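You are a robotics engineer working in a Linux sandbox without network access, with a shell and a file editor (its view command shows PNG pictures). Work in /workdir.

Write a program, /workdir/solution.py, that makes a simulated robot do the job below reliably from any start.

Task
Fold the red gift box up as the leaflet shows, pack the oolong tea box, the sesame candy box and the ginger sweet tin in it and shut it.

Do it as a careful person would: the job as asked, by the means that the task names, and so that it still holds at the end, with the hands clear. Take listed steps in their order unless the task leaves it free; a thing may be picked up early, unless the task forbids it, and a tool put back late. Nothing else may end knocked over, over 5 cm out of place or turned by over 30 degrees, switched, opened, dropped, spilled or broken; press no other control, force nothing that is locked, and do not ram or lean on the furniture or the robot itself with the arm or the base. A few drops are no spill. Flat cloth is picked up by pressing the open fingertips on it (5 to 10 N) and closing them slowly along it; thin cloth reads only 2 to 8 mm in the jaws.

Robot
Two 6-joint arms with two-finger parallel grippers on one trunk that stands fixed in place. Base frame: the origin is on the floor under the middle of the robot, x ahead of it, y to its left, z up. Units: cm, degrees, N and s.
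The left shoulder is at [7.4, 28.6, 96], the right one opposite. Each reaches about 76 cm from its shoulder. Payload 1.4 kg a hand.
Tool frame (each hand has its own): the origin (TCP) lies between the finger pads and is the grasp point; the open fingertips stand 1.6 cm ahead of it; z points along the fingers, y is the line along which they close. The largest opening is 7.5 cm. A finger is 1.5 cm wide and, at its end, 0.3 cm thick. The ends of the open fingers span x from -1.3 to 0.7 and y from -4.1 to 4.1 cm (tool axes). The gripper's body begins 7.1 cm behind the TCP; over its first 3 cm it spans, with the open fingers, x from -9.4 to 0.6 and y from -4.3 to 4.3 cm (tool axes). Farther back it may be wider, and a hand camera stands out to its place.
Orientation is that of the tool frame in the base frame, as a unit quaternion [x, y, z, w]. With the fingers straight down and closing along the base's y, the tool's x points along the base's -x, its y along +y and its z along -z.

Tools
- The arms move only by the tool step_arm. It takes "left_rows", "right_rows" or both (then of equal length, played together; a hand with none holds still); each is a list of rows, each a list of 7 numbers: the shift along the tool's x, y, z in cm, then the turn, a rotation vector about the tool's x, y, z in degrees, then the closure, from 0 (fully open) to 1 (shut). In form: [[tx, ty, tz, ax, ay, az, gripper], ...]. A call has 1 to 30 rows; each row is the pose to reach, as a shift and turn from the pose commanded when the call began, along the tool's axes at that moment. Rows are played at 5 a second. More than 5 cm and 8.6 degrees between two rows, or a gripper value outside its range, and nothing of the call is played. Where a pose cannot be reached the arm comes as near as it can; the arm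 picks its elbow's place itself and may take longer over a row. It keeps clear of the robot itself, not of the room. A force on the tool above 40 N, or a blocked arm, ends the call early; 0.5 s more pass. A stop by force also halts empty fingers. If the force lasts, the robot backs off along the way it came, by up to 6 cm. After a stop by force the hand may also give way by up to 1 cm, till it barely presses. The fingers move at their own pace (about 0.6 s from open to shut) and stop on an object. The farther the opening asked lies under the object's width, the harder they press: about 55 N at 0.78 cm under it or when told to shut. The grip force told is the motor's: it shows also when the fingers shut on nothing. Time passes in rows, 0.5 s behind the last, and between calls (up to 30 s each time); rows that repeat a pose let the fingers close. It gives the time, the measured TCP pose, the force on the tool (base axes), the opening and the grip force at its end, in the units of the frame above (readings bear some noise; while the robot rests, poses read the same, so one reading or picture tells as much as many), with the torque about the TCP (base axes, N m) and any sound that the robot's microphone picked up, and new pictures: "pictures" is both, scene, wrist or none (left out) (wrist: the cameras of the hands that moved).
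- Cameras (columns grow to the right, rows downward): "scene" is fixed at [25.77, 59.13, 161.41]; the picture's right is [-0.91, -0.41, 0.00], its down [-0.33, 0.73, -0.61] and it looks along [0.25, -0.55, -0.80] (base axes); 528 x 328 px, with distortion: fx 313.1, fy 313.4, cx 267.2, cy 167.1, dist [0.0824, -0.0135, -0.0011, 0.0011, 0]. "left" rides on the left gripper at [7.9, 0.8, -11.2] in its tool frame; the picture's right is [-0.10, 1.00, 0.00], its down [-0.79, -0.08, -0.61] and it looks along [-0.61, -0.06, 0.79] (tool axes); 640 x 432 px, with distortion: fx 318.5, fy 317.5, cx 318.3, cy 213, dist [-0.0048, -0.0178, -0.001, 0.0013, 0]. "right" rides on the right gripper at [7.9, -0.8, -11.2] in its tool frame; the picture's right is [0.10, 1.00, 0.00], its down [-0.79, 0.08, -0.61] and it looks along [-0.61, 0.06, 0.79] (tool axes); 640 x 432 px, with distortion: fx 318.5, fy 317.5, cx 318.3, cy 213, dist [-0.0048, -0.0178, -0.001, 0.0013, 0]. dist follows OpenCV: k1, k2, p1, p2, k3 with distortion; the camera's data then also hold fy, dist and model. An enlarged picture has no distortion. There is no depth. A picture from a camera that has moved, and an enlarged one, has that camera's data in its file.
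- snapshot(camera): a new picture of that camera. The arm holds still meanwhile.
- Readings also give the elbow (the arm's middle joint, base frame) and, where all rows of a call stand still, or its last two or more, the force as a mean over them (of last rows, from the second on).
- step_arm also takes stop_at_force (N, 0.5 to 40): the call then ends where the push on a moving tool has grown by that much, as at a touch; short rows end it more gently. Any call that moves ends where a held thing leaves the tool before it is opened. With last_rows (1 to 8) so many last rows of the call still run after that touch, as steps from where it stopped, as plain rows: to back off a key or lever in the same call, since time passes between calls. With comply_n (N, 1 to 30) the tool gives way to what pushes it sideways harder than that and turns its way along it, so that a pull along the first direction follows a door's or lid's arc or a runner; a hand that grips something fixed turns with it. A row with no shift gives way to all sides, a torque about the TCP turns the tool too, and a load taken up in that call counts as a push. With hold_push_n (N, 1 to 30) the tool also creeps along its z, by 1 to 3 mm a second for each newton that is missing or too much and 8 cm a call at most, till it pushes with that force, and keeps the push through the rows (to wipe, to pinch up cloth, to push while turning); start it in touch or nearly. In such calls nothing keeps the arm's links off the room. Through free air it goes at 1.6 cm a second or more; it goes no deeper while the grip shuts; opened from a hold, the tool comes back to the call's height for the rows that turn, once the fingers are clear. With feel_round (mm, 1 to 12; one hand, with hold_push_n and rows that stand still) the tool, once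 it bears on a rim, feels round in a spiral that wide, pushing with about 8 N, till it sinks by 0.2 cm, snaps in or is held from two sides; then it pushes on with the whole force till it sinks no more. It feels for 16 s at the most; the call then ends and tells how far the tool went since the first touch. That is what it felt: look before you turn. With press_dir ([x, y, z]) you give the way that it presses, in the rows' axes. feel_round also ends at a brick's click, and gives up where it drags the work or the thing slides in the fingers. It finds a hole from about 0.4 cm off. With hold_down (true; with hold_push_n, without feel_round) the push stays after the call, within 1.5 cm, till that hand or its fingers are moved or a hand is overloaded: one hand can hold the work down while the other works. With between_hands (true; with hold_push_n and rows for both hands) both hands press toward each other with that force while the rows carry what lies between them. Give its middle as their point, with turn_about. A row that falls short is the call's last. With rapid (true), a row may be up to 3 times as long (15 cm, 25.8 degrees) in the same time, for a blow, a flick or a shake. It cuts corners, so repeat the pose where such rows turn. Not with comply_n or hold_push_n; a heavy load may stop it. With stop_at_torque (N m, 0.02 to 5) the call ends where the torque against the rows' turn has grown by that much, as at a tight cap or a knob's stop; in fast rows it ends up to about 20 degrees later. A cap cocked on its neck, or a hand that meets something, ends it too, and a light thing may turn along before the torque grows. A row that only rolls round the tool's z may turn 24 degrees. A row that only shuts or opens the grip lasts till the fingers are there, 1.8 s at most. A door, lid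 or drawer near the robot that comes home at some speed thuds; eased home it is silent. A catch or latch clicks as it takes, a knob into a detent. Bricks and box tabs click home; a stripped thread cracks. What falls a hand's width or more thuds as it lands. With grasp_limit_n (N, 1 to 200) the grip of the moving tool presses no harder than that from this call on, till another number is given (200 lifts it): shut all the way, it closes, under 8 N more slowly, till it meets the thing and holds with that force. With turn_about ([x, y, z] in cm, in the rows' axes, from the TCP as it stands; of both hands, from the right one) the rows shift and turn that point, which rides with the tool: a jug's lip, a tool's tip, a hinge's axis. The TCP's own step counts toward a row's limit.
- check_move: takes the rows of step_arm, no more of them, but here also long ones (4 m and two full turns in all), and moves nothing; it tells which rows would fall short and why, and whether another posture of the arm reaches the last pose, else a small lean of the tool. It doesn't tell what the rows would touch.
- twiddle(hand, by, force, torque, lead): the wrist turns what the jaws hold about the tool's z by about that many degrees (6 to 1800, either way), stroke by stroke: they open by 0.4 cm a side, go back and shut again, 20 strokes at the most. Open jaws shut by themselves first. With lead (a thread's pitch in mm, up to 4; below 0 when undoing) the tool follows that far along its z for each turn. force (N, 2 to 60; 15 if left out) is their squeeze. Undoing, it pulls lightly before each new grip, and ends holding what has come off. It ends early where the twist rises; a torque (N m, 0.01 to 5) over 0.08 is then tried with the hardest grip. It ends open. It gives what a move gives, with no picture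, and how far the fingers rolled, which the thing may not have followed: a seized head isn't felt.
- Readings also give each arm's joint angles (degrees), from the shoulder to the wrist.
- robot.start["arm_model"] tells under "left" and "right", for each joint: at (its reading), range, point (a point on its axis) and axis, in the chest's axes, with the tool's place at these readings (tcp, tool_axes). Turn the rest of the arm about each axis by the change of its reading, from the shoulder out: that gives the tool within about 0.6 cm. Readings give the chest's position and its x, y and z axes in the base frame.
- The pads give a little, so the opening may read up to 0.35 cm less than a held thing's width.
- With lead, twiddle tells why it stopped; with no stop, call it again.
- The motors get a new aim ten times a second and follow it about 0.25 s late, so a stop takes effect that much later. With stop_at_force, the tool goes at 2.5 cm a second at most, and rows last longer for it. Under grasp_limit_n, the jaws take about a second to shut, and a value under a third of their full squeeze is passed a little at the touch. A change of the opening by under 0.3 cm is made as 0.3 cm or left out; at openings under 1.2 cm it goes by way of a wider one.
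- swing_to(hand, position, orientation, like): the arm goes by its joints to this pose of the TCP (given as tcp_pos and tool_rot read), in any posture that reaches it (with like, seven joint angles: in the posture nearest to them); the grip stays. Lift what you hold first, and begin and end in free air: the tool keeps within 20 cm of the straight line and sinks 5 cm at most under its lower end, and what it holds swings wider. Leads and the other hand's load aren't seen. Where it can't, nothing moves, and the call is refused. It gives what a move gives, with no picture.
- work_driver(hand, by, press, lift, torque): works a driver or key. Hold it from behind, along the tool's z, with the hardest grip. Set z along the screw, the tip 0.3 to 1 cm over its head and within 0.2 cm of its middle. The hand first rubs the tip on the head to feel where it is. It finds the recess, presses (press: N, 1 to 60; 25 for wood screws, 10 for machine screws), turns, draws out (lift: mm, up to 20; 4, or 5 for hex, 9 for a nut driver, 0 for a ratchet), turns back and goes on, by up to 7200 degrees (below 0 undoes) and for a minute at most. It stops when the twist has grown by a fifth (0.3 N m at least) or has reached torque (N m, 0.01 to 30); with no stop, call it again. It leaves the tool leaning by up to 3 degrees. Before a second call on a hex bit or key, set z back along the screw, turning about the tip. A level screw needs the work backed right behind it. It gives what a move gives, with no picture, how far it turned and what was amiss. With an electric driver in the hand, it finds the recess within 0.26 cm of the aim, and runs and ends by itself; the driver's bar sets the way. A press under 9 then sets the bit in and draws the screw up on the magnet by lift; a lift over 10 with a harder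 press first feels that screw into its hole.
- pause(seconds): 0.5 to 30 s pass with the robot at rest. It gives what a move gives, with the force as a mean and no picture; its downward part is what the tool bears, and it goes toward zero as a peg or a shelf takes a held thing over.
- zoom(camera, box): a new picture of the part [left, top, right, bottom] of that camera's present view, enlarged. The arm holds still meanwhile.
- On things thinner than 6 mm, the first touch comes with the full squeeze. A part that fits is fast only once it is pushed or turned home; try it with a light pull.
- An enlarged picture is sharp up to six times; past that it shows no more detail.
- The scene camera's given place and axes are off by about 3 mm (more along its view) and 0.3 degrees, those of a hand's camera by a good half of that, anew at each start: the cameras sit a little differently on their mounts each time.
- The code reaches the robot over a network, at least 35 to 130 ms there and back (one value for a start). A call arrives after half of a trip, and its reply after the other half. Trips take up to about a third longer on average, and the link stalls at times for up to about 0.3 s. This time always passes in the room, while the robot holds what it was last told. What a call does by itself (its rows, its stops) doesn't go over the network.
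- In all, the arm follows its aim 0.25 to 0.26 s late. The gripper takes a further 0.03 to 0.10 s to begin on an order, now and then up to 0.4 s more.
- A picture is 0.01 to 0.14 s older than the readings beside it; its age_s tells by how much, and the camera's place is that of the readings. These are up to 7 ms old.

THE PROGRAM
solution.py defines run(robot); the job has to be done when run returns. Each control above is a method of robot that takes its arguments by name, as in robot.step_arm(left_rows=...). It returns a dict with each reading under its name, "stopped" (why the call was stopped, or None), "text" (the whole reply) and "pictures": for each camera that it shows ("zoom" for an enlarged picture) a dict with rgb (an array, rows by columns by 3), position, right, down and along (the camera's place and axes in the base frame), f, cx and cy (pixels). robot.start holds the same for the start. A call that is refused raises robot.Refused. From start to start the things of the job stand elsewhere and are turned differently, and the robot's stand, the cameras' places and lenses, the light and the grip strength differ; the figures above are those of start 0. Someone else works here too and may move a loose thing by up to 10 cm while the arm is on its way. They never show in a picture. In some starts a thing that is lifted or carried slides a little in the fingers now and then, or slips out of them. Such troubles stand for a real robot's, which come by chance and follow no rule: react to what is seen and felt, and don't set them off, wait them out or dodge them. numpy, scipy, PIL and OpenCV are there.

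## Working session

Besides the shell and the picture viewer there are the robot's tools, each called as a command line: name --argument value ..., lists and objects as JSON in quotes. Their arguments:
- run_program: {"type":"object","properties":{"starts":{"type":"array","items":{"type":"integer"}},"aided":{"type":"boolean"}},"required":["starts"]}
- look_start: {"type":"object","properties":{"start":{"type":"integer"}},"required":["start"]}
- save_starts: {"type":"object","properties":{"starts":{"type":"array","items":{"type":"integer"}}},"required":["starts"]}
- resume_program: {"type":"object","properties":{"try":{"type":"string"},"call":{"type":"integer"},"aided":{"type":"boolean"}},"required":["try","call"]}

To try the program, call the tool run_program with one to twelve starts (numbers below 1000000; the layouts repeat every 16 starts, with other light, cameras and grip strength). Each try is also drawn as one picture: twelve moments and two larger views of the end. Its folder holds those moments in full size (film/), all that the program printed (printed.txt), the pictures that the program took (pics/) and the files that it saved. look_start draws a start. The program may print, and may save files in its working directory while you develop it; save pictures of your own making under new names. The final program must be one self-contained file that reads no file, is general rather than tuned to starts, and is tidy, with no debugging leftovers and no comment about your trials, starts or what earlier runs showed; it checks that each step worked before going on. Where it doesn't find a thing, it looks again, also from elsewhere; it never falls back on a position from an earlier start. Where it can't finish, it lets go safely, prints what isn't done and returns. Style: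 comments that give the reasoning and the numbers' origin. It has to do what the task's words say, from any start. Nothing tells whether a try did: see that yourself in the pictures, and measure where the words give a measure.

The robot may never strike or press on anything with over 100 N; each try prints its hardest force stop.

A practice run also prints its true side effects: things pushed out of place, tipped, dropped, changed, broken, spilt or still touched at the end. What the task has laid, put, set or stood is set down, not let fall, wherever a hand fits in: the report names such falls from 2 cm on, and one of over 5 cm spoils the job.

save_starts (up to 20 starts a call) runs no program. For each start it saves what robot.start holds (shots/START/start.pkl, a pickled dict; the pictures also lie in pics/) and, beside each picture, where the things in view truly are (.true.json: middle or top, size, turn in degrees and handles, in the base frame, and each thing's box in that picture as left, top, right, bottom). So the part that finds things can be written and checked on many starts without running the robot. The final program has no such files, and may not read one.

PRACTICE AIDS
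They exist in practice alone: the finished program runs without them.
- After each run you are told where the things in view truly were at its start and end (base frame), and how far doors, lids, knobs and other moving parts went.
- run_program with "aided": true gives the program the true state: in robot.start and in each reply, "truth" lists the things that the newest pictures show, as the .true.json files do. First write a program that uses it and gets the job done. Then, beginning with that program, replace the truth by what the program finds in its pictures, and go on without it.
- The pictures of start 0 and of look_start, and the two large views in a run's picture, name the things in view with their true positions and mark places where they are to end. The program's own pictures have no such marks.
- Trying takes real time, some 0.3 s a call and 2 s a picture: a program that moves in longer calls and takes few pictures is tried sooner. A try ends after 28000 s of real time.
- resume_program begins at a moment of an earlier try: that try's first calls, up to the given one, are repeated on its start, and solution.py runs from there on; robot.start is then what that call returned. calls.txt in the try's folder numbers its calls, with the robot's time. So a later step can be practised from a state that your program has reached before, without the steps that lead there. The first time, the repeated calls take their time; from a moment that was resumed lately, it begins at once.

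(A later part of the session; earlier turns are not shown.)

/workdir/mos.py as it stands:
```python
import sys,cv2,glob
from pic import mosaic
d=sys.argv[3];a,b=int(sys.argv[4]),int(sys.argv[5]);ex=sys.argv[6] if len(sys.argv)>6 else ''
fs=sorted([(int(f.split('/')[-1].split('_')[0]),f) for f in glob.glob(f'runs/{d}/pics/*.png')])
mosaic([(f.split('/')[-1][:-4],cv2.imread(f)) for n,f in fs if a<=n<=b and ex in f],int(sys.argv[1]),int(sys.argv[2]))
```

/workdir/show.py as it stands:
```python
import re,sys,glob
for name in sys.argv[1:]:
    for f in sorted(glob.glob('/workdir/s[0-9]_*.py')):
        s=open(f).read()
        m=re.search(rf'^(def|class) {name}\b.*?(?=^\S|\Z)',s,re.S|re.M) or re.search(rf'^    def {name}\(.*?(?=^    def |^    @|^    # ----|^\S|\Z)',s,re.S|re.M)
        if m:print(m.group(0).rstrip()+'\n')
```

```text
truly, at the end (base frame, cm): red gift box middle [39.1, 10.7, 74.1], turned -90.0 degrees; red gift box left wall top middle [39.1, 20.7, 81.0], turned to 80.8 degrees (shut 90.0, open 0.0); red gift box left outer wall middle [39.1, 21.0, 77.6], turned to 89.7 degrees (shut 90.0, open 0.0); red gift box left inner wall middle [39.1, 20.3, 77.7], turned to 98.5 degrees (shut 90.0, open 0.0); red gift box left lid wing middle [39.2, 19.9, 78.2], turned to 90.1 degrees (shut 90.0, open 0.0); red gift box lid middle [39.2, 10.7, 80.7], turned to 91.5 degrees (shut 90.0, open 0.0); gift tray middle [56.4, -29.0, 74.7], turned 87.0 degrees; red gift box front wall middle [32.6, 10.7, 77.5], turned to 89.4 degrees (shut 90.0, open 0.0); red gift box tuck flap middle [33.0, 10.7, 77.4], turned to 88.1 degrees (shut 90.0, open 0.0); red gift box right wall top middle [39.0, 0.7, 81.0], turned to 79.7 degrees (shut 90.0, open 0.0); red gift box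 back wall middle [45.4, 10.6, 77.6], turned to 90.6 degrees (shut 90.0, open 0.0); red gift box right front ear middle [35.5, 0.7, 77.5], turned to 89.6 degrees (shut 90.0, open 0.0); red gift box right outer wall middle [39.0, 0.3, 77.6], turned to 89.7 degrees (shut 90.0, open 0.0); red gift box right inner wall middle [39.0, 1.0, 77.7], turned to 99.6 degrees (shut 90.0, open 0.0); red gift box right lid wing middle [39.1, 1.5, 78.2], turned to 89.9 degrees (shut 90.0, open 0.0)
truly, parts that move: red gift box left front ear turns from 90 (shut) to 0 (open) degrees: -0 at the start, -23.2 to 147.4 on the way, 89.6 at the end; red gift box front wall turns from 90 (shut) to 0 (open) degrees: 0 at the start, 0 to 144.8 on the way, 89.4 at the end; red gift box left outer wall turns from 90 (shut) to 0 (open) degrees: 0 at the start, 0 to 90.4 on the way, 89.7 at the end; red gift box left wall top turns from 90 (shut) to 0 (open) degrees: 0 at the start, 0 to 82.1 on the way, 80.8 at the end; red gift box left inner wall turns from 90 (shut) to 0 (open) degrees: 0 at the start, 0 to 111.5 on the way, 98.5 at the end; red gift box left back ear turns from 90 (shut) to 0 (open) degrees: 0 at the start, -61.2 to 158 on the way, 89.6 at the end; red gift box back wall turns from 90 (shut) to 0 (open) degrees: -0 at the start, -0 to 157.2 on the way, 90.6 at the end; red gift box right front ear turns from 90 (shut) to 0 (open) degrees: -0 at the start, -23.2 to 154.3 on the way, 89.6 at the end
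The box is folded, packed and shut.

start 236: the program ran to its end; ended at 1501 s after 957 calls; force stops 0; side effects: none; picture: runs/101_start236/film.png
truly, at the start (base frame, cm): red gift box middle [44.1, 18.1, 74.1], turned -87.0 degrees; oolong tea box middle [64.2, -31.4, 75.5], turned 14.0 degrees; red gift box inside top [44.5, 18.2, 74.3], turned -87.0 degrees; sesame candy box middle [62.3, -24.0, 75.3], turned 14.0 degrees; ginger sweet tin middle [60.5, -16.4, 75.3], turned 14.0 degrees; red gift box front wall middle [34.4, 17.5, 74.1], turned to 0.0 degrees (shut 90.0, open 0.0); red gift box right front ear middle [35.3, 4.7, 74.1], turned to -0.0 degrees (shut 90.0, open 0.0); red gift box right outer wall middle [45.0, 4.4, 74.1], turned to 0.0 degrees (shut 90.0, open 0.0); red gift box left front ear middle [33.7, 30.4, 74.1], turned to -0.0 degrees (shut 90.0, open 0.0); red gift box right wall top middle [45.2, 0.7, 74.1], turned to 0.0 degrees (shut 90.0, open 0.0); red gift box right inner wall middle [45.4, -3.0, 74.1], turned to 0.0 degrees (shut 90.0, open 0.0); red gift box left outer wall middle [43.3, 31.9, 74.1], turned to 0.0 degrees (shut 90.0, open 0.0); red gift box back wall middle [53.9, 18.7, 74.1], turned to -0.0 degrees (shut 90.0, open 0.0); red gift box right back ear middle [54.6, 5.9, 74.1], turned to 0.0 degrees (shut 90.0, open 0.0); red gift box left wall top middle [43.1, 35.6, 74.1], turned to 0.0 degrees (shut 90.0, open 0.0); red gift box left back ear middle [53.0, 31.6, 74.1], turned to 0.0 degrees (shut 90.0, open 0.0)
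truly, at the end (base frame, cm): red gift box middle [41.9, 10.1, 74.1], turned -91.0 degrees; red gift box left wall top middle [42.1, 20.1, 81.0], turned to 83.7 degrees (shut 90.0, open 0.0); red gift box left outer wall middle [42.1, 20.4, 77.6], turned to 89.6 degrees (shut 90.0, open 0.0); red gift box left lid wing middle [42.1, 19.3, 78.2], turned to 89.3 degrees (shut 90.0, open 0.0); red gift box left inner wall middle [42.1, 19.7, 77.7], turned to 95.7 degrees (shut 90.0, open 0.0); red gift box lid middle [41.9, 10.1, 80.7], turned to 91.4 degrees (shut 90.0, open 0.0); red gift box front wall middle [35.4, 10.2, 77.5], turned to 89.4 degrees (shut 90.0, open 0.0); red gift box tuck flap middle [35.7, 10.2, 77.4], turned to 88.2 degrees (shut 90.0, open 0.0); red gift box right wall top middle [41.6, 0.0, 81.0], turned to 85.7 degrees (shut 90.0, open 0.0); red gift box right outer wall middle [41.6, -0.3, 77.6], turned to 89.6 degrees (shut 90.0, open 0.0); red gift box right inner wall middle [41.7, 0.4, 77.7], turned to 93.7 degrees (shut 90.0, open 0.0); red gift box right lid wing middle [41.8, 1.0, 78.2], turned to 93.8 degrees (shut 90.0, open 0.0); red gift box back wall middle [48.2, 9.9, 77.6], turned to 90.7 degrees (shut 90.0, open 0.0); gift tray middle [62.6, -24.1, 74.7], turned 13.0 degrees
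truly, parts that move: red gift box front wall turns from 90 (shut) to 0 (open) degrees: 0 at the start, -0.1 to 143.9 on the way, 89.4 at the end; red gift box right front ear turns from 90 (shut) to 0 (open) degrees: -0 at the start, -20.7 to 154.1 on the way, 89.6 at the end; red gift box right outer wall turns from 90 (shut) to 0 (open) degrees: 0 at the start, 0 to 90.5 on the way, 89.6 at the end; red gift box left front ear turns from 90 (shut) to 0 (open) degrees: -0 at the start, -20.7 to 148.8 on the way, 89.6 at the end; red gift box right wall top turns from 90 (shut) to 0 (open) degrees: 0 at the start, -0.1 to 87.7 on the way, 85.7 at the end; red gift box right inner wall turns from 90 (shut) to 0 (open) degrees: 0 at the start, 0 to 135.2 on the way, 93.7 at the end; red gift box left outer wall turns from 90 (shut) to 0 (open) degrees: 0 at the start, -0.1 to 90.4 on the way, 89.6 at the end; red gift box back wall turns from 90 (shut) to 0 (open) degrees: -0 at the start, -0.1 to 161.5 on the way, 90.7 at the end
The box is folded, packed and shut.

start 241: the program ran to its end; ended at 1652 s after 1107 calls; force stops 0; side effects: none; picture: runs/101_start241/film.png
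truly, at the start (base frame, cm): red gift box middle [33.3, 17.7, 74.1], turned -101.0 degrees; oolong tea box middle [49.1, -23.4, 75.5], turned 18.0 degrees; red gift box inside top [33.7, 17.6, 74.3], turned -101.0 degrees; sesame candy box middle [46.8, -16.1, 75.3], turned 18.0 degrees; ginger sweet tin middle [44.4, -8.7, 75.3], turned 18.0 degrees; red gift box right outer wall middle [30.6, 4.2, 74.1], turned to 0.0 degrees (shut 90.0, open 0.0); gift tray middle [46.8, -16.1, 74.7], turned 18.0 degrees; red gift box front wall middle [23.7, 19.6, 74.1], turned to 0.0 degrees (shut 90.0, open 0.0); red gift box right front ear middle [21.3, 6.9, 74.1], turned to -0.0 degrees (shut 90.0, open 0.0); red gift box right wall top middle [29.9, 0.5, 74.1], turned to 0.0 degrees (shut 90.0, open 0.0); red gift box back wall middle [42.9, 15.8, 74.1], turned to -0.0 degrees (shut 90.0, open 0.0); red gift box right back ear middle [40.3, 3.2, 74.1], turned to 0.0 degrees (shut 90.0, open 0.0); red gift box right inner wall middle [29.2, -3.1, 74.1], turned to 0.0 degrees (shut 90.0, open 0.0); red gift box left outer wall middle [35.9, 31.2, 74.1], turned to 0.0 degrees (shut 90.0, open 0.0); red gift box left front ear middle [26.3, 32.2, 74.1], turned to -0.0 degrees (shut 90.0, open 0.0); red gift box right lid wing middle [50.1, 2.4, 74.1], turned to 0.0 degrees (shut 90.0, open 0.0)
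truly, at the end (base frame, cm): red gift box middle [40.3, 11.0, 74.1], turned -90.0 degrees; red gift box left wall top middle [40.4, 21.0, 81.0], turned to 88.5 degrees (shut 90.0, open 0.0); red gift box left outer wall middle [40.4, 21.3, 77.6], turned to 89.6 degrees (shut 90.0, open 0.0); red gift box left lid wing middle [40.5, 20.1, 78.2], turned to 91.6 degrees (shut 90.0, open 0.0); gift tray middle [46.6, -17.1, 74.7], turned 16.0 degrees; red gift box lid middle [40.4, 11.0, 80.7], turned to 91.5 degrees (shut 90.0, open 0.0); red gift box front wall middle [33.9, 11.0, 77.5], turned to 89.4 degrees (shut 90.0, open 0.0); red gift box tuck flap middle [34.2, 11.0, 77.4], turned to 88.1 degrees (shut 90.0, open 0.0); red gift box right wall top middle [40.2, 1.0, 81.0], turned to 89.3 degrees (shut 90.0, open 0.0); red gift box back wall middle [46.7, 10.9, 77.6], turned to 90.6 degrees (shut 90.0, open 0.0); red gift box right front ear middle [36.7, 1.0, 77.5], turned to 89.6 degrees (shut 90.0, open 0.0); red gift box right outer wall middle [40.2, 0.6, 77.6], turned to 89.6 degrees (shut 90.0, open 0.0); red gift box right inner wall middle [40.2, 1.3, 77.6], turned to 90.1 degrees (shut 90.0, open 0.0); red gift box right lid wing middle [40.3, 1.9, 78.2], turned to 92.4 degrees (shut 90.0, open 0.0)
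truly, parts that move: red gift box right outer wall turns from 90 (shut) to 0 (open) degrees: 0 at the start, -1.1 to 90.4 on the way, 89.6 at the end; red gift box front wall turns from 90 (shut) to 0 (open) degrees: 0 at the start, 0 to 143.9 on the way, 89.4 at the end; red gift box right front ear turns from 90 (shut) to 0 (open) degrees: -0 at the start, -20.8 to 152.4 on the way, 89.6 at the end; red gift box right wall top turns from 90 (shut) to 0 (open) degrees: 0 at the start, -0.1 to 95.5 on the way, 89.3 at the end; red gift box back wall turns from 90 (shut) to 0 (open) degrees: -0 at the start, -0 to 160.9 on the way, 90.6 at the end; red gift box right back ear turns from 90 (shut) to 0 (open) degrees: 0 at the start, -74.1 to 152.5 on the way, 89.6 at the end; red gift box right inner wall turns from 90 (shut) to 0 (open) degrees: 0 at the start, 0 to 110 on the way, 90.1 at the end; red gift box left outer wall turns from 90 (shut) to 0 (open) degrees: 0 at the start, 0 to 90.4 on the way, 89.6 at the end
The box is folded, packed and shut.

start 242: the program ran to its end; ended at 1440 s after 898 calls; force stops 0; side effects: none; picture: runs/101_start242/film.png
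truly, at the start (base frame, cm): red gift box middle [37.0, 13.0, 74.1], turned -45.0 degrees; oolong tea box middle [40.7, -19.0, 75.5], turned -164.0 degrees; red gift box inside top [37.3, 13.3, 74.3], turned -45.0 degrees; sesame candy box middle [42.8, -26.3, 75.3], turned -164.0 degrees; ginger sweet tin middle [44.9, -33.8, 75.3], turned -164.0 degrees; red gift box front wall middle [30.1, 6.2, 74.1], turned to 0.0 degrees (shut 90.0, open 0.0); red gift box left front ear middle [21.1, 15.4, 74.1], turned to -0.0 degrees (shut 90.0, open 0.0); red gift box left outer wall middle [27.4, 22.8, 74.1], turned to 0.0 degrees (shut 90.0, open 0.0); red gift box back wall middle [44.0, 19.9, 74.1], turned to -0.0 degrees (shut 90.0, open 0.0); red gift box right front ear middle [39.2, -2.9, 74.1], turned to -0.0 degrees (shut 90.0, open 0.0); red gift box right outer wall middle [46.7, 3.3, 74.1], turned to 0.0 degrees (shut 90.0, open 0.0); red gift box left wall top middle [24.7, 25.5, 74.1], turned to 0.0 degrees (shut 90.0, open 0.0); red gift box left back ear middle [34.8, 29.0, 74.1], turned to 0.0 degrees (shut 90.0, open 0.0); red gift box right wall top middle [49.3, 0.6, 74.1], turned to 0.0 degrees (shut 90.0, open 0.0); red gift box left inner wall middle [22.1, 28.1, 74.1], turned to 0.0 degrees (shut 90.0, open 0.0); red gift box right back ear middle [52.9, 10.7, 74.1], turned to 0.0 degrees (shut 90.0, open 0.0)
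truly, at the end (base frame, cm): red gift box middle [40.3, 11.8, 74.1], turned -91.0 degrees; red gift box left wall top middle [40.4, 21.9, 81.0], turned to 79.5 degrees (shut 90.0, open 0.0); gift tray middle [42.8, -26.4, 74.7], turned -164.0 degrees; red gift box left outer wall middle [40.4, 22.2, 77.6], turned to 89.7 degrees (shut 90.0, open 0.0); red gift box left inner wall middle [40.4, 21.5, 77.7], turned to 99.8 degrees (shut 90.0, open 0.0); red gift box left lid wing middle [40.5, 21.0, 78.2], turned to 89.9 degrees (shut 90.0, open 0.0); red gift box lid middle [40.3, 11.8, 80.7], turned to 91.5 degrees (shut 90.0, open 0.0); red gift box front wall middle [33.8, 11.9, 77.5], turned to 89.4 degrees (shut 90.0, open 0.0); red gift box tuck flap middle [34.1, 11.9, 77.4], turned to 88.1 degrees (shut 90.0, open 0.0); red gift box back wall middle [46.6, 11.7, 77.6], turned to 90.6 degrees (shut 90.0, open 0.0); red gift box right wall top middle [40.1, 1.8, 81.0], turned to 88.2 degrees (shut 90.0, open 0.0); red gift box right outer wall middle [40.1, 1.5, 77.6], turned to 89.6 degrees (shut 90.0, open 0.0); red gift box right inner wall middle [40.1, 2.2, 77.6], turned to 91.2 degrees (shut 90.0, open 0.0); red gift box right lid wing middle [40.2, 2.7, 78.2], turned to 92.4 degrees (shut 90.0, open 0.0)
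truly, parts that move: red gift box front wall turns from 90 (shut) to 0 (open) degrees: 0 at the start, -0.1 to 142.8 on the way, 89.4 at the end; red gift box left front ear turns from 90 (shut) to 0 (open) degrees: -0 at the start, -17.7 to 147 on the way, 89.6 at the end; red gift box left outer wall turns from 90 (shut) to 0 (open) degrees: 0 at the start, -0.1 to 90.5 on the way, 89.7 at the end; red gift box back wall turns from 90 (shut) to 0 (open) degrees: -0 at the start, -0 to 160.9 on the way, 90.6 at the end; red gift box right front ear turns from 90 (shut) to 0 (open) degrees: -0 at the start, -17.7 to 154.6 on the way, 89.6 at the end; red gift box right outer wall turns from 90 (shut) to 0 (open) degrees: 0 at the start, -0.1 to 90.5 on the way, 89.6 at the end; red gift box left wall top turns from 90 (shut) to 0 (open) degrees: 0 at the start, 0 to 81.1 on the way, 79.5 at the end; red gift box left back ear turns from 90 (shut) to 0 (open) degrees: 0 at the start, -73.7 to 155.4 on the way, 89.6 at the end
The box is folded, packed and shut.

start 243: the program ran to its end; ended at 1401 s after 863 calls; force stops 0; side effects: none; picture: runs/101_start243/film.png
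truly, at the start (base frame, cm): red gift box middle [49.9, 13.1, 74.1], turned 10.0 degrees; oolong tea box middle [56.5, -9.6, 75.5], turned 102.0 degrees; red gift box inside top [49.8, 13.5, 74.3], turned 10.0 degrees; sesame candy box middle [49.0, -11.2, 75.3], turned 102.0 degrees; ginger sweet tin middle [41.4, -12.7, 75.3], turned 102.0 degrees; red gift box left inner wall middle [29.1, 9.3, 74.1], turned to 0.0 degrees (shut 90.0, open 0.0); red gift box left wall top middle [32.7, 10.0, 74.1], turned to 0.0 degrees (shut 90.0, open 0.0); red gift box left outer wall middle [36.4, 10.7, 74.1], turned to 0.0 degrees (shut 90.0, open 0.0); red gift box left back ear middle [35.5, 20.3, 74.1], turned to 0.0 degrees (shut 90.0, open 0.0); red gift box left front ear middle [38.9, 1.3, 74.1], turned to -0.0 degrees (shut 90.0, open 0.0); gift tray middle [49.0, -11.2, 74.7], turned 102.0 degrees; red gift box left lid wing middle [34.9, 30.2, 74.1], turned to 0.0 degrees (shut 90.0, open 0.0); red gift box front wall middle [51.6, 3.5, 74.1], turned to 0.0 degrees (shut 90.0, open 0.0); red gift box back wall middle [48.1, 22.8, 74.1], turned to -0.0 degrees (shut 90.0, open 0.0); red gift box lid middle [46.4, 32.2, 74.1], turned to 0.0 degrees (shut 90.0, open 0.0)
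truly, at the end (base frame, cm): red gift box middle [40.4, 11.3, 74.1], turned -90.0 degrees; red gift box left wall top middle [40.5, 21.3, 81.0], turned to 82.1 degrees (shut 90.0, open 0.0); red gift box left outer wall middle [40.5, 21.6, 77.6], turned to 89.6 degrees (shut 90.0, open 0.0); red gift box left lid wing middle [40.6, 20.5, 78.2], turned to 90.1 degrees (shut 90.0, open 0.0); red gift box left inner wall middle [40.5, 20.9, 77.7], turned to 97.3 degrees (shut 90.0, open 0.0); red gift box lid middle [40.5, 11.3, 80.7], turned to 91.5 degrees (shut 90.0, open 0.0); red gift box front wall middle [34.0, 11.3, 77.5], turned to 89.4 degrees (shut 90.0, open 0.0); red gift box tuck flap middle [34.3, 11.3, 77.4], turned to 88.1 degrees (shut 90.0, open 0.0); gift tray middle [49.1, -11.1, 74.7], turned 101.0 degrees; red gift box right wall top middle [40.4, 1.3, 81.0], turned to 89.6 degrees (shut 90.0, open 0.0); red gift box back wall middle [46.8, 11.3, 77.6], turned to 90.6 degrees (shut 90.0, open 0.0); red gift box right front ear middle [36.8, 1.3, 77.5], turned to 89.6 degrees (shut 90.0, open 0.0); red gift box right outer wall middle [40.4, 0.9, 77.6], turned to 89.6 degrees (shut 90.0, open 0.0); red gift box right inner wall middle [40.4, 1.7, 77.6], turned to 89.8 degrees (shut 90.0, open 0.0); red gift box right lid wing middle [40.5, 2.1, 78.2], turned to 91.1 degrees (shut 90.0, open 0.0)
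truly, parts that move: red gift box left inner wall turns from 90 (shut) to 0 (open) degrees: 0 at the start, 0 to 133.6 on the way, 97.3 at the end; red gift box left wall top turns from 90 (shut) to 0 (open) degrees: 0 at the start, 0 to 83.7 on the way, 82.1 at the end; red gift box left outer wall turns from 90 (shut) to 0 (open) degrees: 0 at the start, 0 to 90.5 on the way, 89.6 at the end; red gift box left back ear turns from 90 (shut) to 0 (open) degrees: 0 at the start, -58.2 to 157.2 on the way, 89.6 at the end; red gift box left front ear turns from 90 (shut) to 0 (open) degrees: -0 at the start, -21.4 to 147 on the way, 89.6 at the end; red gift box left lid wing turns from 90 (shut) to 0 (open) degrees: 0 at the start, 0 to 150.7 on the way, 90.1 at the end; red gift box front wall turns from 90 (shut) to 0 (open) degrees: 0 at the start, 0 to 144.1 on the way, 89.4 at the end; red gift box back wall turns from 90 (shut) to 0 (open) degrees: -0 at the start, -0 to 156.2 on the way, 90.6 at the end
The box is folded, packed and shut.

start 257: the program ran to its end; ended at 1636 s after 1084 calls; force stops 0; side effects: none; picture: runs/101_start257/film.png
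truly, at the start (base frame, cm): red gift box middle [33.3, 17.7, 74.1], turned -101.0 degrees; oolong tea box middle [49.1, -23.4, 75.5], turned 18.0 degrees; red gift box inside top [33.7, 17.6, 74.3], turned -101.0 degrees; sesame candy box middle [46.8, -16.1, 75.3], turned 18.0 degrees; ginger sweet tin middle [44.4, -8.7, 75.3], turned 18.0 degrees; red gift box right outer wall middle [30.6, 4.2, 74.1], turned to 0.0 degrees (shut 90.0, open 0.0); red gift box right wall top middle [29.9, 0.5, 74.1], turned to 0.0 degrees (shut 90.0, open 0.0); red gift box right front ear middle [21.3, 6.9, 74.1], turned to -0.0 degrees (shut 90.0, open 0.0); red gift box right back ear middle [40.3, 3.2, 74.1], turned to 0.0 degrees (shut 90.0, open 0.0); red gift box front wall middle [23.7, 19.6, 74.1], turned to 0.0 degrees (shut 90.0, open 0.0); red gift box back wall middle [42.9, 15.8, 74.1], turned to -0.0 degrees (shut 90.0, open 0.0); red gift box right inner wall middle [29.2, -3.1, 74.1], turned to 0.0 degrees (shut 90.0, open 0.0); red gift box right lid wing middle [50.1, 2.4, 74.1], turned to 0.0 degrees (shut 90.0, open 0.0); red gift box left outer wall middle [35.9, 31.2, 74.1], turned to 0.0 degrees (shut 90.0, open 0.0); red gift box lid middle [52.3, 13.9, 74.1], turned to 0.0 degrees (shut 90.0, open 0.0); red gift box left front ear middle [26.3, 32.2, 74.1], turned to -0.0 degrees (shut 90.0, open 0.0)
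truly, at the end (base frame, cm): red gift box middle [40.1, 12.1, 74.1], turned -90.0 degrees; red gift box left wall top middle [40.1, 22.1, 81.0], turned to 89.7 degrees (shut 90.0, open 0.0); red gift box left outer wall middle [40.1, 22.5, 77.6], turned to 89.6 degrees (shut 90.0, open 0.0); red gift box left lid wing middle [40.2, 21.3, 78.2], turned to 89.1 degrees (shut 90.0, open 0.0); gift tray middle [46.8, -16.1, 74.7], turned 18.0 degrees; red gift box lid middle [40.2, 12.1, 80.7], turned to 91.5 degrees (shut 90.0, open 0.0); red gift box front wall middle [33.7, 12.1, 77.5], turned to 89.4 degrees (shut 90.0, open 0.0); red gift box tuck flap middle [34.0, 12.1, 77.4], turned to 88.1 degrees (shut 90.0, open 0.0); red gift box back wall middle [46.5, 12.1, 77.6], turned to 90.6 degrees (shut 90.0, open 0.0); red gift box right wall top middle [40.1, 2.1, 81.0], turned to 89.2 degrees (shut 90.0, open 0.0); red gift box right outer wall middle [40.1, 1.8, 77.6], turned to 89.6 degrees (shut 90.0, open 0.0); red gift box right inner wall middle [40.1, 2.5, 77.6], turned to 90.2 degrees (shut 90.0, open 0.0); red gift box right lid wing middle [40.2, 2.9, 78.2], turned to 90.2 degrees (shut 90.0, open 0.0)
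truly, parts that move: red gift box right outer wall turns from 90 (shut) to 0 (open) degrees: 0 at the start, -3.2 to 90.6 on the way, 89.6 at the end; red gift box right wall top turns from 90 (shut) to 0 (open) degrees: 0 at the start, 0 to 99.1 on the way, 89.2 at the end; red gift box right front ear turns from 90 (shut) to 0 (open) degrees: -0 at the start, -12.6 to 158.7 on the way, 89.6 at the end; red gift box right back ear turns from 90 (shut) to 0 (open) degrees: 0 at the start, -73 to 157.2 on the way, 89.6 at the end; red gift box front wall turns from 90 (shut) to 0 (open) degrees: 0 at the start, 0 to 141 on the way, 89.4 at the end; red gift box back wall turns from 90 (shut) to 0 (open) degrees: -0 at the start, -0 to 160.7 on the way, 90.6 at the end; red gift box right inner wall turns from 90 (shut) to 0 (open) degrees: 0 at the start, 0 to 110.8 on the way, 90.2 at the end; red gift box right lid wing turns from 90 (shut) to 0 (open) degrees: 0 at the start, -1.6 to 150.8 on the way, 90.2 at the end
The box is folded, packed and shut.
```

```bash
cd /workdir; cmp solution.py runs/101_start231/solution.py && echo same; grep -n "the lid cannot be lifted" solution.py; python3 show.py back_wall prebend_back lifted; awk '$1>=150{printf "%s:%s:%s ", $1,$2,substr($4,1,4)}' runs/101_start231/calls.txt; echo; grep -i -n "stop" runs/101_start231/calls.txt | head; ls runs/101_start231/pics | grep png | tr '\n' ' '
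```

```text
same
1841:        raise Stuck('the lid cannot be lifted')
def back_wall(b):
    """It has to stay at 87 or more, or its ears will stand up in the way of the side walls' tops."""
    held_at = None

    def with_floor_held(action, *arguments):
        nonlocal held_at
        if held_at is None or np.abs((b.box.place - held_at) / (2, 2.5, 6)).max() > 1:
            if held_at is not None:
                leave_floor(b)
            bring_back(b)
            hold_floor(b)
            held_at = b.box.place.copy()
        attempt(b, 'left', action, *arguments)

    def lifted():
        """Enough for the fingertip to get behind the wall, even if the lid's crease has bent most."""
        return b.angle('back wall') >= 13 and b.angle('back wall', 'lid') >= 35

    for push in (6, 7, 8, 6, 7, 8):
        if lifted():
            break
        if b.box.point('tuck flap', (0, 32, 0))[2] < 1.4:
            with_floor_held(lift_lid, push)
        if b.box.point('tuck flap', (0, 32, 0))[2] >= 1.4:
            with_floor_held(turn_page)
    if not lifted():
        raise Stuck('the lid cannot be lifted')
    target = 147.5
    for _ in range(4):
        for enough in (57, 50, 50):
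            if b.angle('back wall') < enough:
                with_floor_held(prebend_back)
        if held_at is not None:
            leave_floor(b)
            held_at = None
        bring_back(b)
        attempt(b, 'left', fold_back, target)
        if b.angle('back wall') >= 87:
            break
        target += 3 * (b.angle('back wall') > 70)
    b.park('right', 'left')
    if b.angle('back wall') < 80:
        raise Stuck('the back wall does not stay up')

def prebend_back(b):
    """While the floor is still held down, bend the wall till the lid meets that hand. About 60
    degrees stay, and from there on the push on the wall is too light to tip the box up."""
    wall, start = 'back wall', b.angle('back wall')
    before = max(start - 14, 10)        # lower down the fingertip would be in the table
    b.travel('left', behind_wall(b, before, (-2, 6, 3)))
    b.look('left')
    b.move('left', on_wall(b, wall, before), speed=2)
    b.track('left', *[on_wall(b, wall, a, ramp(a - start, (0, 1), (45, 6.5), (75, 11)), radius=5.1)
                      for a in np.arange(128, start, -9)[::-1]], speed=1.5)
    b.wait(20)
    b.relax('left')
    b.move('left', *[on_wall(b, wall, a) for a in range(110, 45, -10)], behind_wall(b, 50, (-2, 6, 3)), speed=1.5)
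    b.see('left', guess={wall: (62, 12), 'lid': (.4 * b.angle('lid'), 6)})

    def lifted():
        """Enough for the fingertip to get behind the wall, even if the lid's crease has bent most."""
        return b.angle('back wall') >= 13 and b.angle('back wall', 'lid') >= 35

    for push in (6, 7, 8, 6, 7, 8):
        if lifted():
            break
        if b.box.point('tuck flap', (0, 32, 0))[2] < 1.4:
            with_floor_held(lift_lid, push)
        if b.box.point('tuck flap', (0, 32, 0))[2] >= 1.4:
            with_floor_held(turn_page)
    if not lifted():
        raise Stuck('the lid cannot be lifted')
    target = 147.5
    for _ in range(4):
        for enough in (57, 50, 50):
            if b.angle('back wall') < enough:
                with_floor_held(prebend_back)
        if held_at is not None:
            leave_floor(b)
            held_at = None
        bring_back(b)
        attempt(b, 'left', fold_back, target)
        if b.angle('back wall') >= 87:
            break
        target += 3 * (b.angle('back wall') > 70)
    b.park('right', 'left')
    if b.angle('back wall') < 80:
        raise Stuck('the back wall does not stay up')

150:158.1:step 151:158.9:step 152:159.8:step 153:162.3:step 154:162.5:snap 155:162.6:snap 156:162.7:snap 157:163.3:zoom 158:166.3:step 159:170.4:step 160:173.4:step 161:176.8:step 162:176.9:zoom 163:177.0:snap 164:177.4:snap 165:178.9:step 166:181.2:step 167:184.0:step 168:184.1:snap 169:188.4:step 170:188.5:snap 171:192.5:step 172:193.9:step 173:194.7:step 174:195.6:step 175:196.4:step 176:197.2:step 177:198.4:step 178:199.7:step 179:202.9:step 180:204.8:step 181:204.9:snap 182:208.8:step 183:208.9:snap 184:213.1:step 185:214.5:step 186:215.3:step 187:218.6:step 188:220.6:step 189:220.8:snap 190:223.8:step 191:224.0:snap 192:230.5:step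 193:231.9:step 194:232.8:step 195:233.6:step 196:234.4:step 197:235.2:step 198:236.1:step 199:236.9:step 200:237.9:step 201:239.0:step 202:242.6:step 203:244.7:step 204:244.8:snap 205:247.9:step 206:248.1:snap 207:254.2:step 208:255.6:step 209:256.5:step 210:257.3:step 211:258.1:step 212:258.9:step 213:259.8:step 214:260.6:step 215:261.6:step 216:262.7:step 217:265.3:step 218:269.8:step 219:272.2:step 220:272.3:zoom 221:272.4:snap 222:274.1:step 223:274.2:snap 224:276.3:step 225:279.0:step 226:279.1:snap 227:280.2:step 228:281.8:step 229:282.6:step 230:283.5:step 231:284.3:step 232:285.1:step 233:286.1:step 234:286.9:step 235:287.7:step 236:288.5:step 237:290.6:step 238:321.2:paus 239:324.0:step 240:325.2:step 241:327.7:step 242:327.8:zoom 243:327.9:snap 244:330.3:step 245:330.4:zoom 246:330.5:snap 247:332.8:step 248:336.4:step 249:336.6:zoom 250:339.5:step 251:339.6:snap 252:342.1:step 253:342.2:snap 254:344.7:step 255:344.8:snap 256:348.1:step 257:351.4:step 258:352.3:paus 259:355.4:step 260:355.5:zoom 261:355.6:snap 262:360.4:step 263:360.5:snap 264:361.5:step 265:362.9:step 266:363.9:step 267:365.4:step 268:367.0:step 269:368.6:step 270:368.8:zoom 271:368.9:snap 272:370.7:step 273:370.8:snap 274:371.9:step 275:373.4:step 276:374.4:step 277:375.8:step 278:377.4:step 279:379.1:step 280:379.2:zoom 281:379.4:snap 282:381.2:step 283:381.3:snap 284:382.4:step 285:383.8:step 286:385.0:step 287:385.8:step 288:387.6:step 289:389.5:step 290:389.6:zoom 291:389.7:snap 292:391.5:step 293:391.6:snap 294:392.7:step 295:394.1:step 296:395.2:step 297:396.0:step 298:397.7:step 299:399.3:step 300:399.4:zoom 301:399.6:snap 302:401.4:step 303:401.5:snap 304:402.6:step 305:404.1:step 306:405.1:step 307:406.5:step 308:408.1:step 309:409.8:step 310:409.9:zoom 311:410.0:snap 312:411.8:step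 313:412.0:snap 314:413.1:step 315:414.5:step 316:415.5:step 317:417.0:step 318:418.6:step 319:420.5:step 320:420.6:zoom 321:420.8:snap 322:422.4:step 323:424.0:step 324:425.7:step 325:426.5:step 326:429.2:step 327:431.0:step 328:434.7:step 329:440.3:step 
000_left.png 000_right.png 000_scene.png 003_scene.png 004_scene.png 005_left.png 006_right.png 007_zoom.png 025_scene.png 026_left.png 027_right.png 028_zoom.png 042_scene.png 043_left.png 044_right.png 045_zoom.png 057_scene.png 058_left.png 059_right.png 060_zoom.png 086_scene.png 087_left.png 088_right.png 089_zoom.png 117_scene.png 118_left.png 119_right.png 120_zoom.png 136_scene.png 137_left.png 138_right.png 139_zoom.png 155_scene.png 156_left.png 157_right.png 158_zoom.png 175_scene.png 176_left.png 177_right.png 178_zoom.png 184_zoom.png 185_right.png 186_left.png 191_right.png 193_right.png 206_right.png 208_right.png 215_right.png 217_right.png 232_right.png 234_right.png 250_zoom.png 251_right.png 253_left.png 256_right.png 274_zoom.png 275_right.png 277_zoom.png 278_right.png 281_zoom.png 284_left.png 286_left.png 288_left.png 293_zoom.png 294_left.png 297_left.png 304_zoom.png 305_left.png 307_left.png 314_zoom.png 315_left.png 318_left.png 325_zoom.png 326_left.png 328_left.png 335_zoom.png 336_left.png 339_left.png 346_zoom.png 347_left.png 349_left.png 356_zoom.png 357_left.png 
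```

View /workdir/runs/101_start231/film.png

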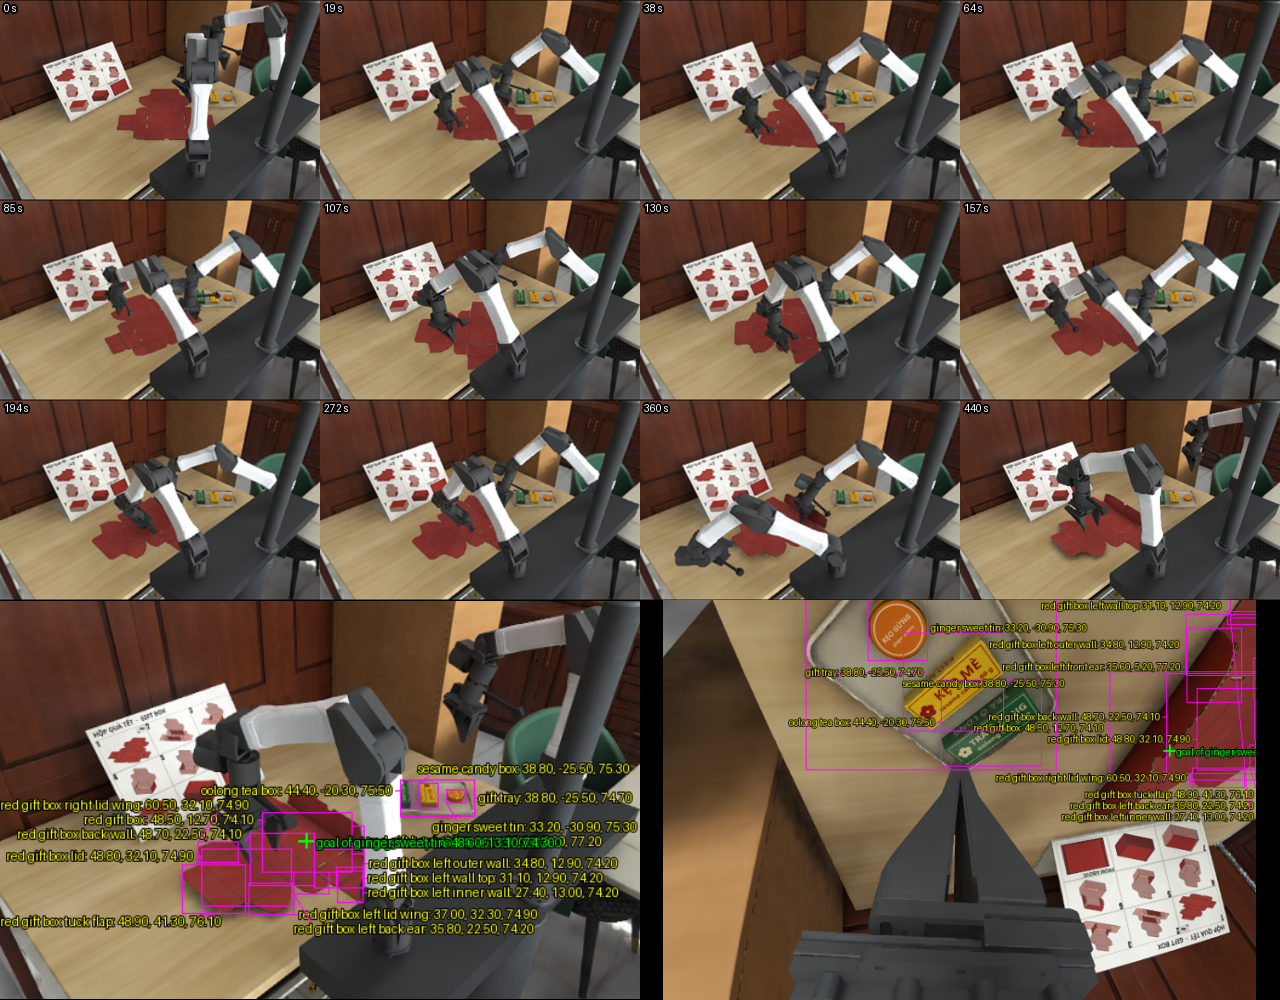

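View /workdir/runs/101_start257/film.png

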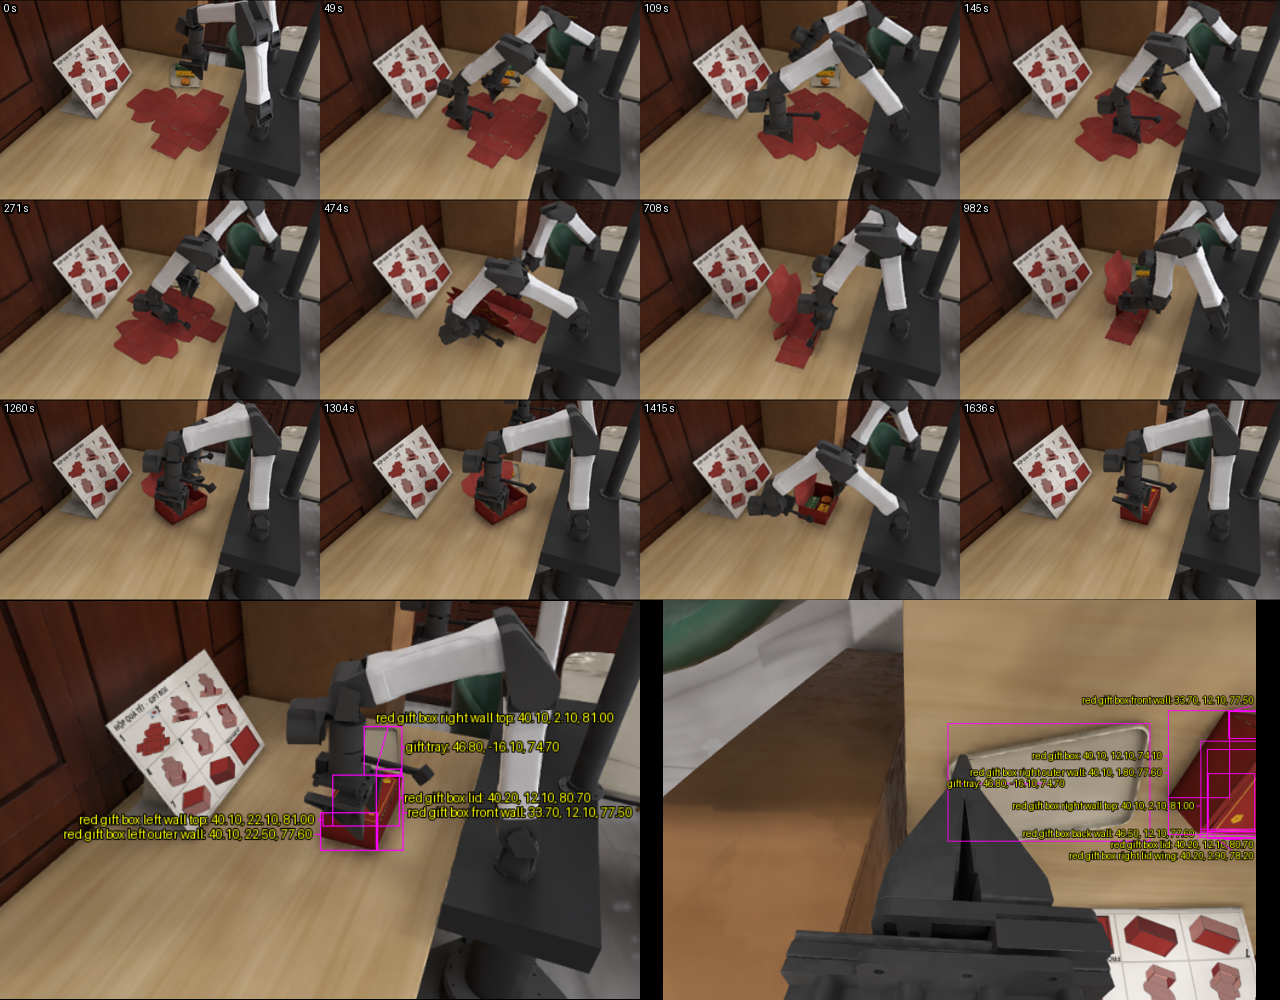

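```bash
cd /workdir && python3 show.py lift_lid turn_page attempt see; python3 mos.py 4 480 101_start231 284 360
```

```text
def lift_lid(b, push):
    """Take the far edge of the tuck flap up by friction, as with the front wall."""
    R, back = aimed(270, 10, 180), vec(0, -1, 0)
    point = finger(R, back)

    def pad(y, z, force=None):
        return b.at((LINE, y, z), R, 0, point, force)

    def on_edge(a, force):
        give = min(1, a / 16)       # the two outer creases give a little under the pull
        edge = b.box.point('tuck flap', (0, 32, -HALF_CARD), {'back wall': a, 'lid': 13 * give, 'tuck flap': 4 * give})
        inward = (vec(0, DEPTH, 0) - edge) / np.linalg.norm(vec(0, DEPTH, 0) - edge)
        turned = rot_y(-.6 * min(a, 25)) @ aimed(270, ramp(a, (0, 10), (20, 18)), 180)
        return b.at(edge + inward * min(a / 100, .2) + (LINE, 0, z0), turned, 0, point,
                    force * inward + min(1.5, a / 4) * vec(0, -sin(a), cos(a)))

    b.travel('left', pad(30, 10))
    b.look('left')
    b.move('left', pad(33.2, 2), pad(33, .1), pad(33, .1, (0, 0, -3)), speed=1.5)
    b.look('left')
    z0 = b.tip('left', point)[2]
    b.move('left', pad(32, z0, (0, -4, -3)), pad(32, z0, (0, -1 - push, -3)), speed=.6)
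    b.look('left')
    b.move('left', *[on_edge(a, push) for a in (0, 1, 2, 3, 5)], speed=.4)
    b.move('left', *[on_edge(a, push) for a in (8, 12, 16, 20, 24)], speed=1)
    b.wait(2)
    b.move('left', on_edge(16, 2), on_edge(8, 1), pad(35, 3), speed=1.5)
    b.see('left', guess={'back wall': (0, 2), 'lid': (7, 5), 'tuck flap': (1, 2)})

def turn_page(b):
    """Turn back wall, lid and tuck flap over like a page; a pull keeps the outer creases straight."""
    R = b.box.R.T @ on_page(b, 0, 0).R
    _, y, z = b.box.point('tuck flap', (0, 30, 0)) - (0, DEPTH, HALF_CARD)
    start, radius = max(12, np.degrees(np.arctan2(z, y))), np.hypot(y, z) + .7

    def under(y, z):
        return b.at((-3.4, y, z), R, .3, finger(R, (0, -1, 0), .3))

    if start < 15:
        edge = b.box.point('tuck flap', (0, 32, 0))[1]
        b.travel('left', under(edge + 2.5, 2), wanted=1)
        b.look('left')
        b.track('left', under(edge + 1.5, .8), under(edge - 2.2, .8), speed=1.5)
    else:
        b.approach('left', lambda: on_page(b, start, radius + 6, .3))
    b.move('left', on_page(b, start - 1, radius, .3), speed=1)
    b.move('left', on_page(b, start, radius, .6), grasp_limit_n=40)
    if b.pinch('left', on_page(b, start, radius, 1), 40):
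        radius = np.hypot(*b.tip('left', np.zeros(3))[1:] - (DEPTH, HALF_CARD))
        for a in (16, 22, 28, 34, 40, 46, 56, 68, 80, 92, 100, 105):
            if a > start:
                pull = ramp(a, (16, 3), (22, 7), (46, 7), (70, 3))
                b.track('left', on_page(b, a, radius, 1, pull, 1.5), speed=2, free=vec(0, cos(a), sin(a)))
        b.wait(20)
        b.relax('left')
        b.move('left', *[on_page(b, a, radius, 1, 1) for a in (95, 80, 68, 60)], speed=2)
        start = 60
    b.relax('left')
    b.move('left', on_page(b, start, radius, .3), on_page(b, start - 2, 31, .3), speed=2)
    if start == 60:
        b.see('left', guess={'back wall': (50, 20), 'lid': (9, 5), 'tuck flap': (4, 4)})
    else:
        b.see('left', guess={name: (b.angle(name), 5) for name in ('back wall', 'lid')})

def attempt(b, hand, action, *arguments):
    """Do one try of something; if the hand is stopped by force, draw it back and tell so."""
    try:
        return action(b, *arguments)
    except Bumped:
        b.back_off(hand)
        b.see(hand, moved=3)
        return False

    def see(self, *hands, guess=(), moved=1.):
        """Find the box anew with the scene camera and these hands' cameras.

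        `guess` gives, for each hinge that has been turned, about what it should read and by how
        much that may be off; `moved` tells by how many cm the box may have slid. The hand that
        holds the box looks into it too, but its offsets stay as they were when it took hold.
        """
        guess = dict(guess)
        holder = [self.grip.hand] if self.grip and guess and self.grip.hand not in hands else []
        for _ in range(2):      # a box that has been moved far may lie partly outside the zoom
            before = self.box.place.copy()
            self.box.angles.update({name: angle for name, (angle, _) in guess.items()})
            views = [self.zoom(self.box.corners())] + [self.view(h) for h in (*hands, *holder)]
            follow(self.box, views, {name: doubt for name, (_, doubt) in guess.items()}, moved)
            if np.abs((self.box.place - before) / (3, 3, 12)).max() < 1:
                break
        for hand, view in zip(hands, views[1:]):
            self.learn(hand, view)
```

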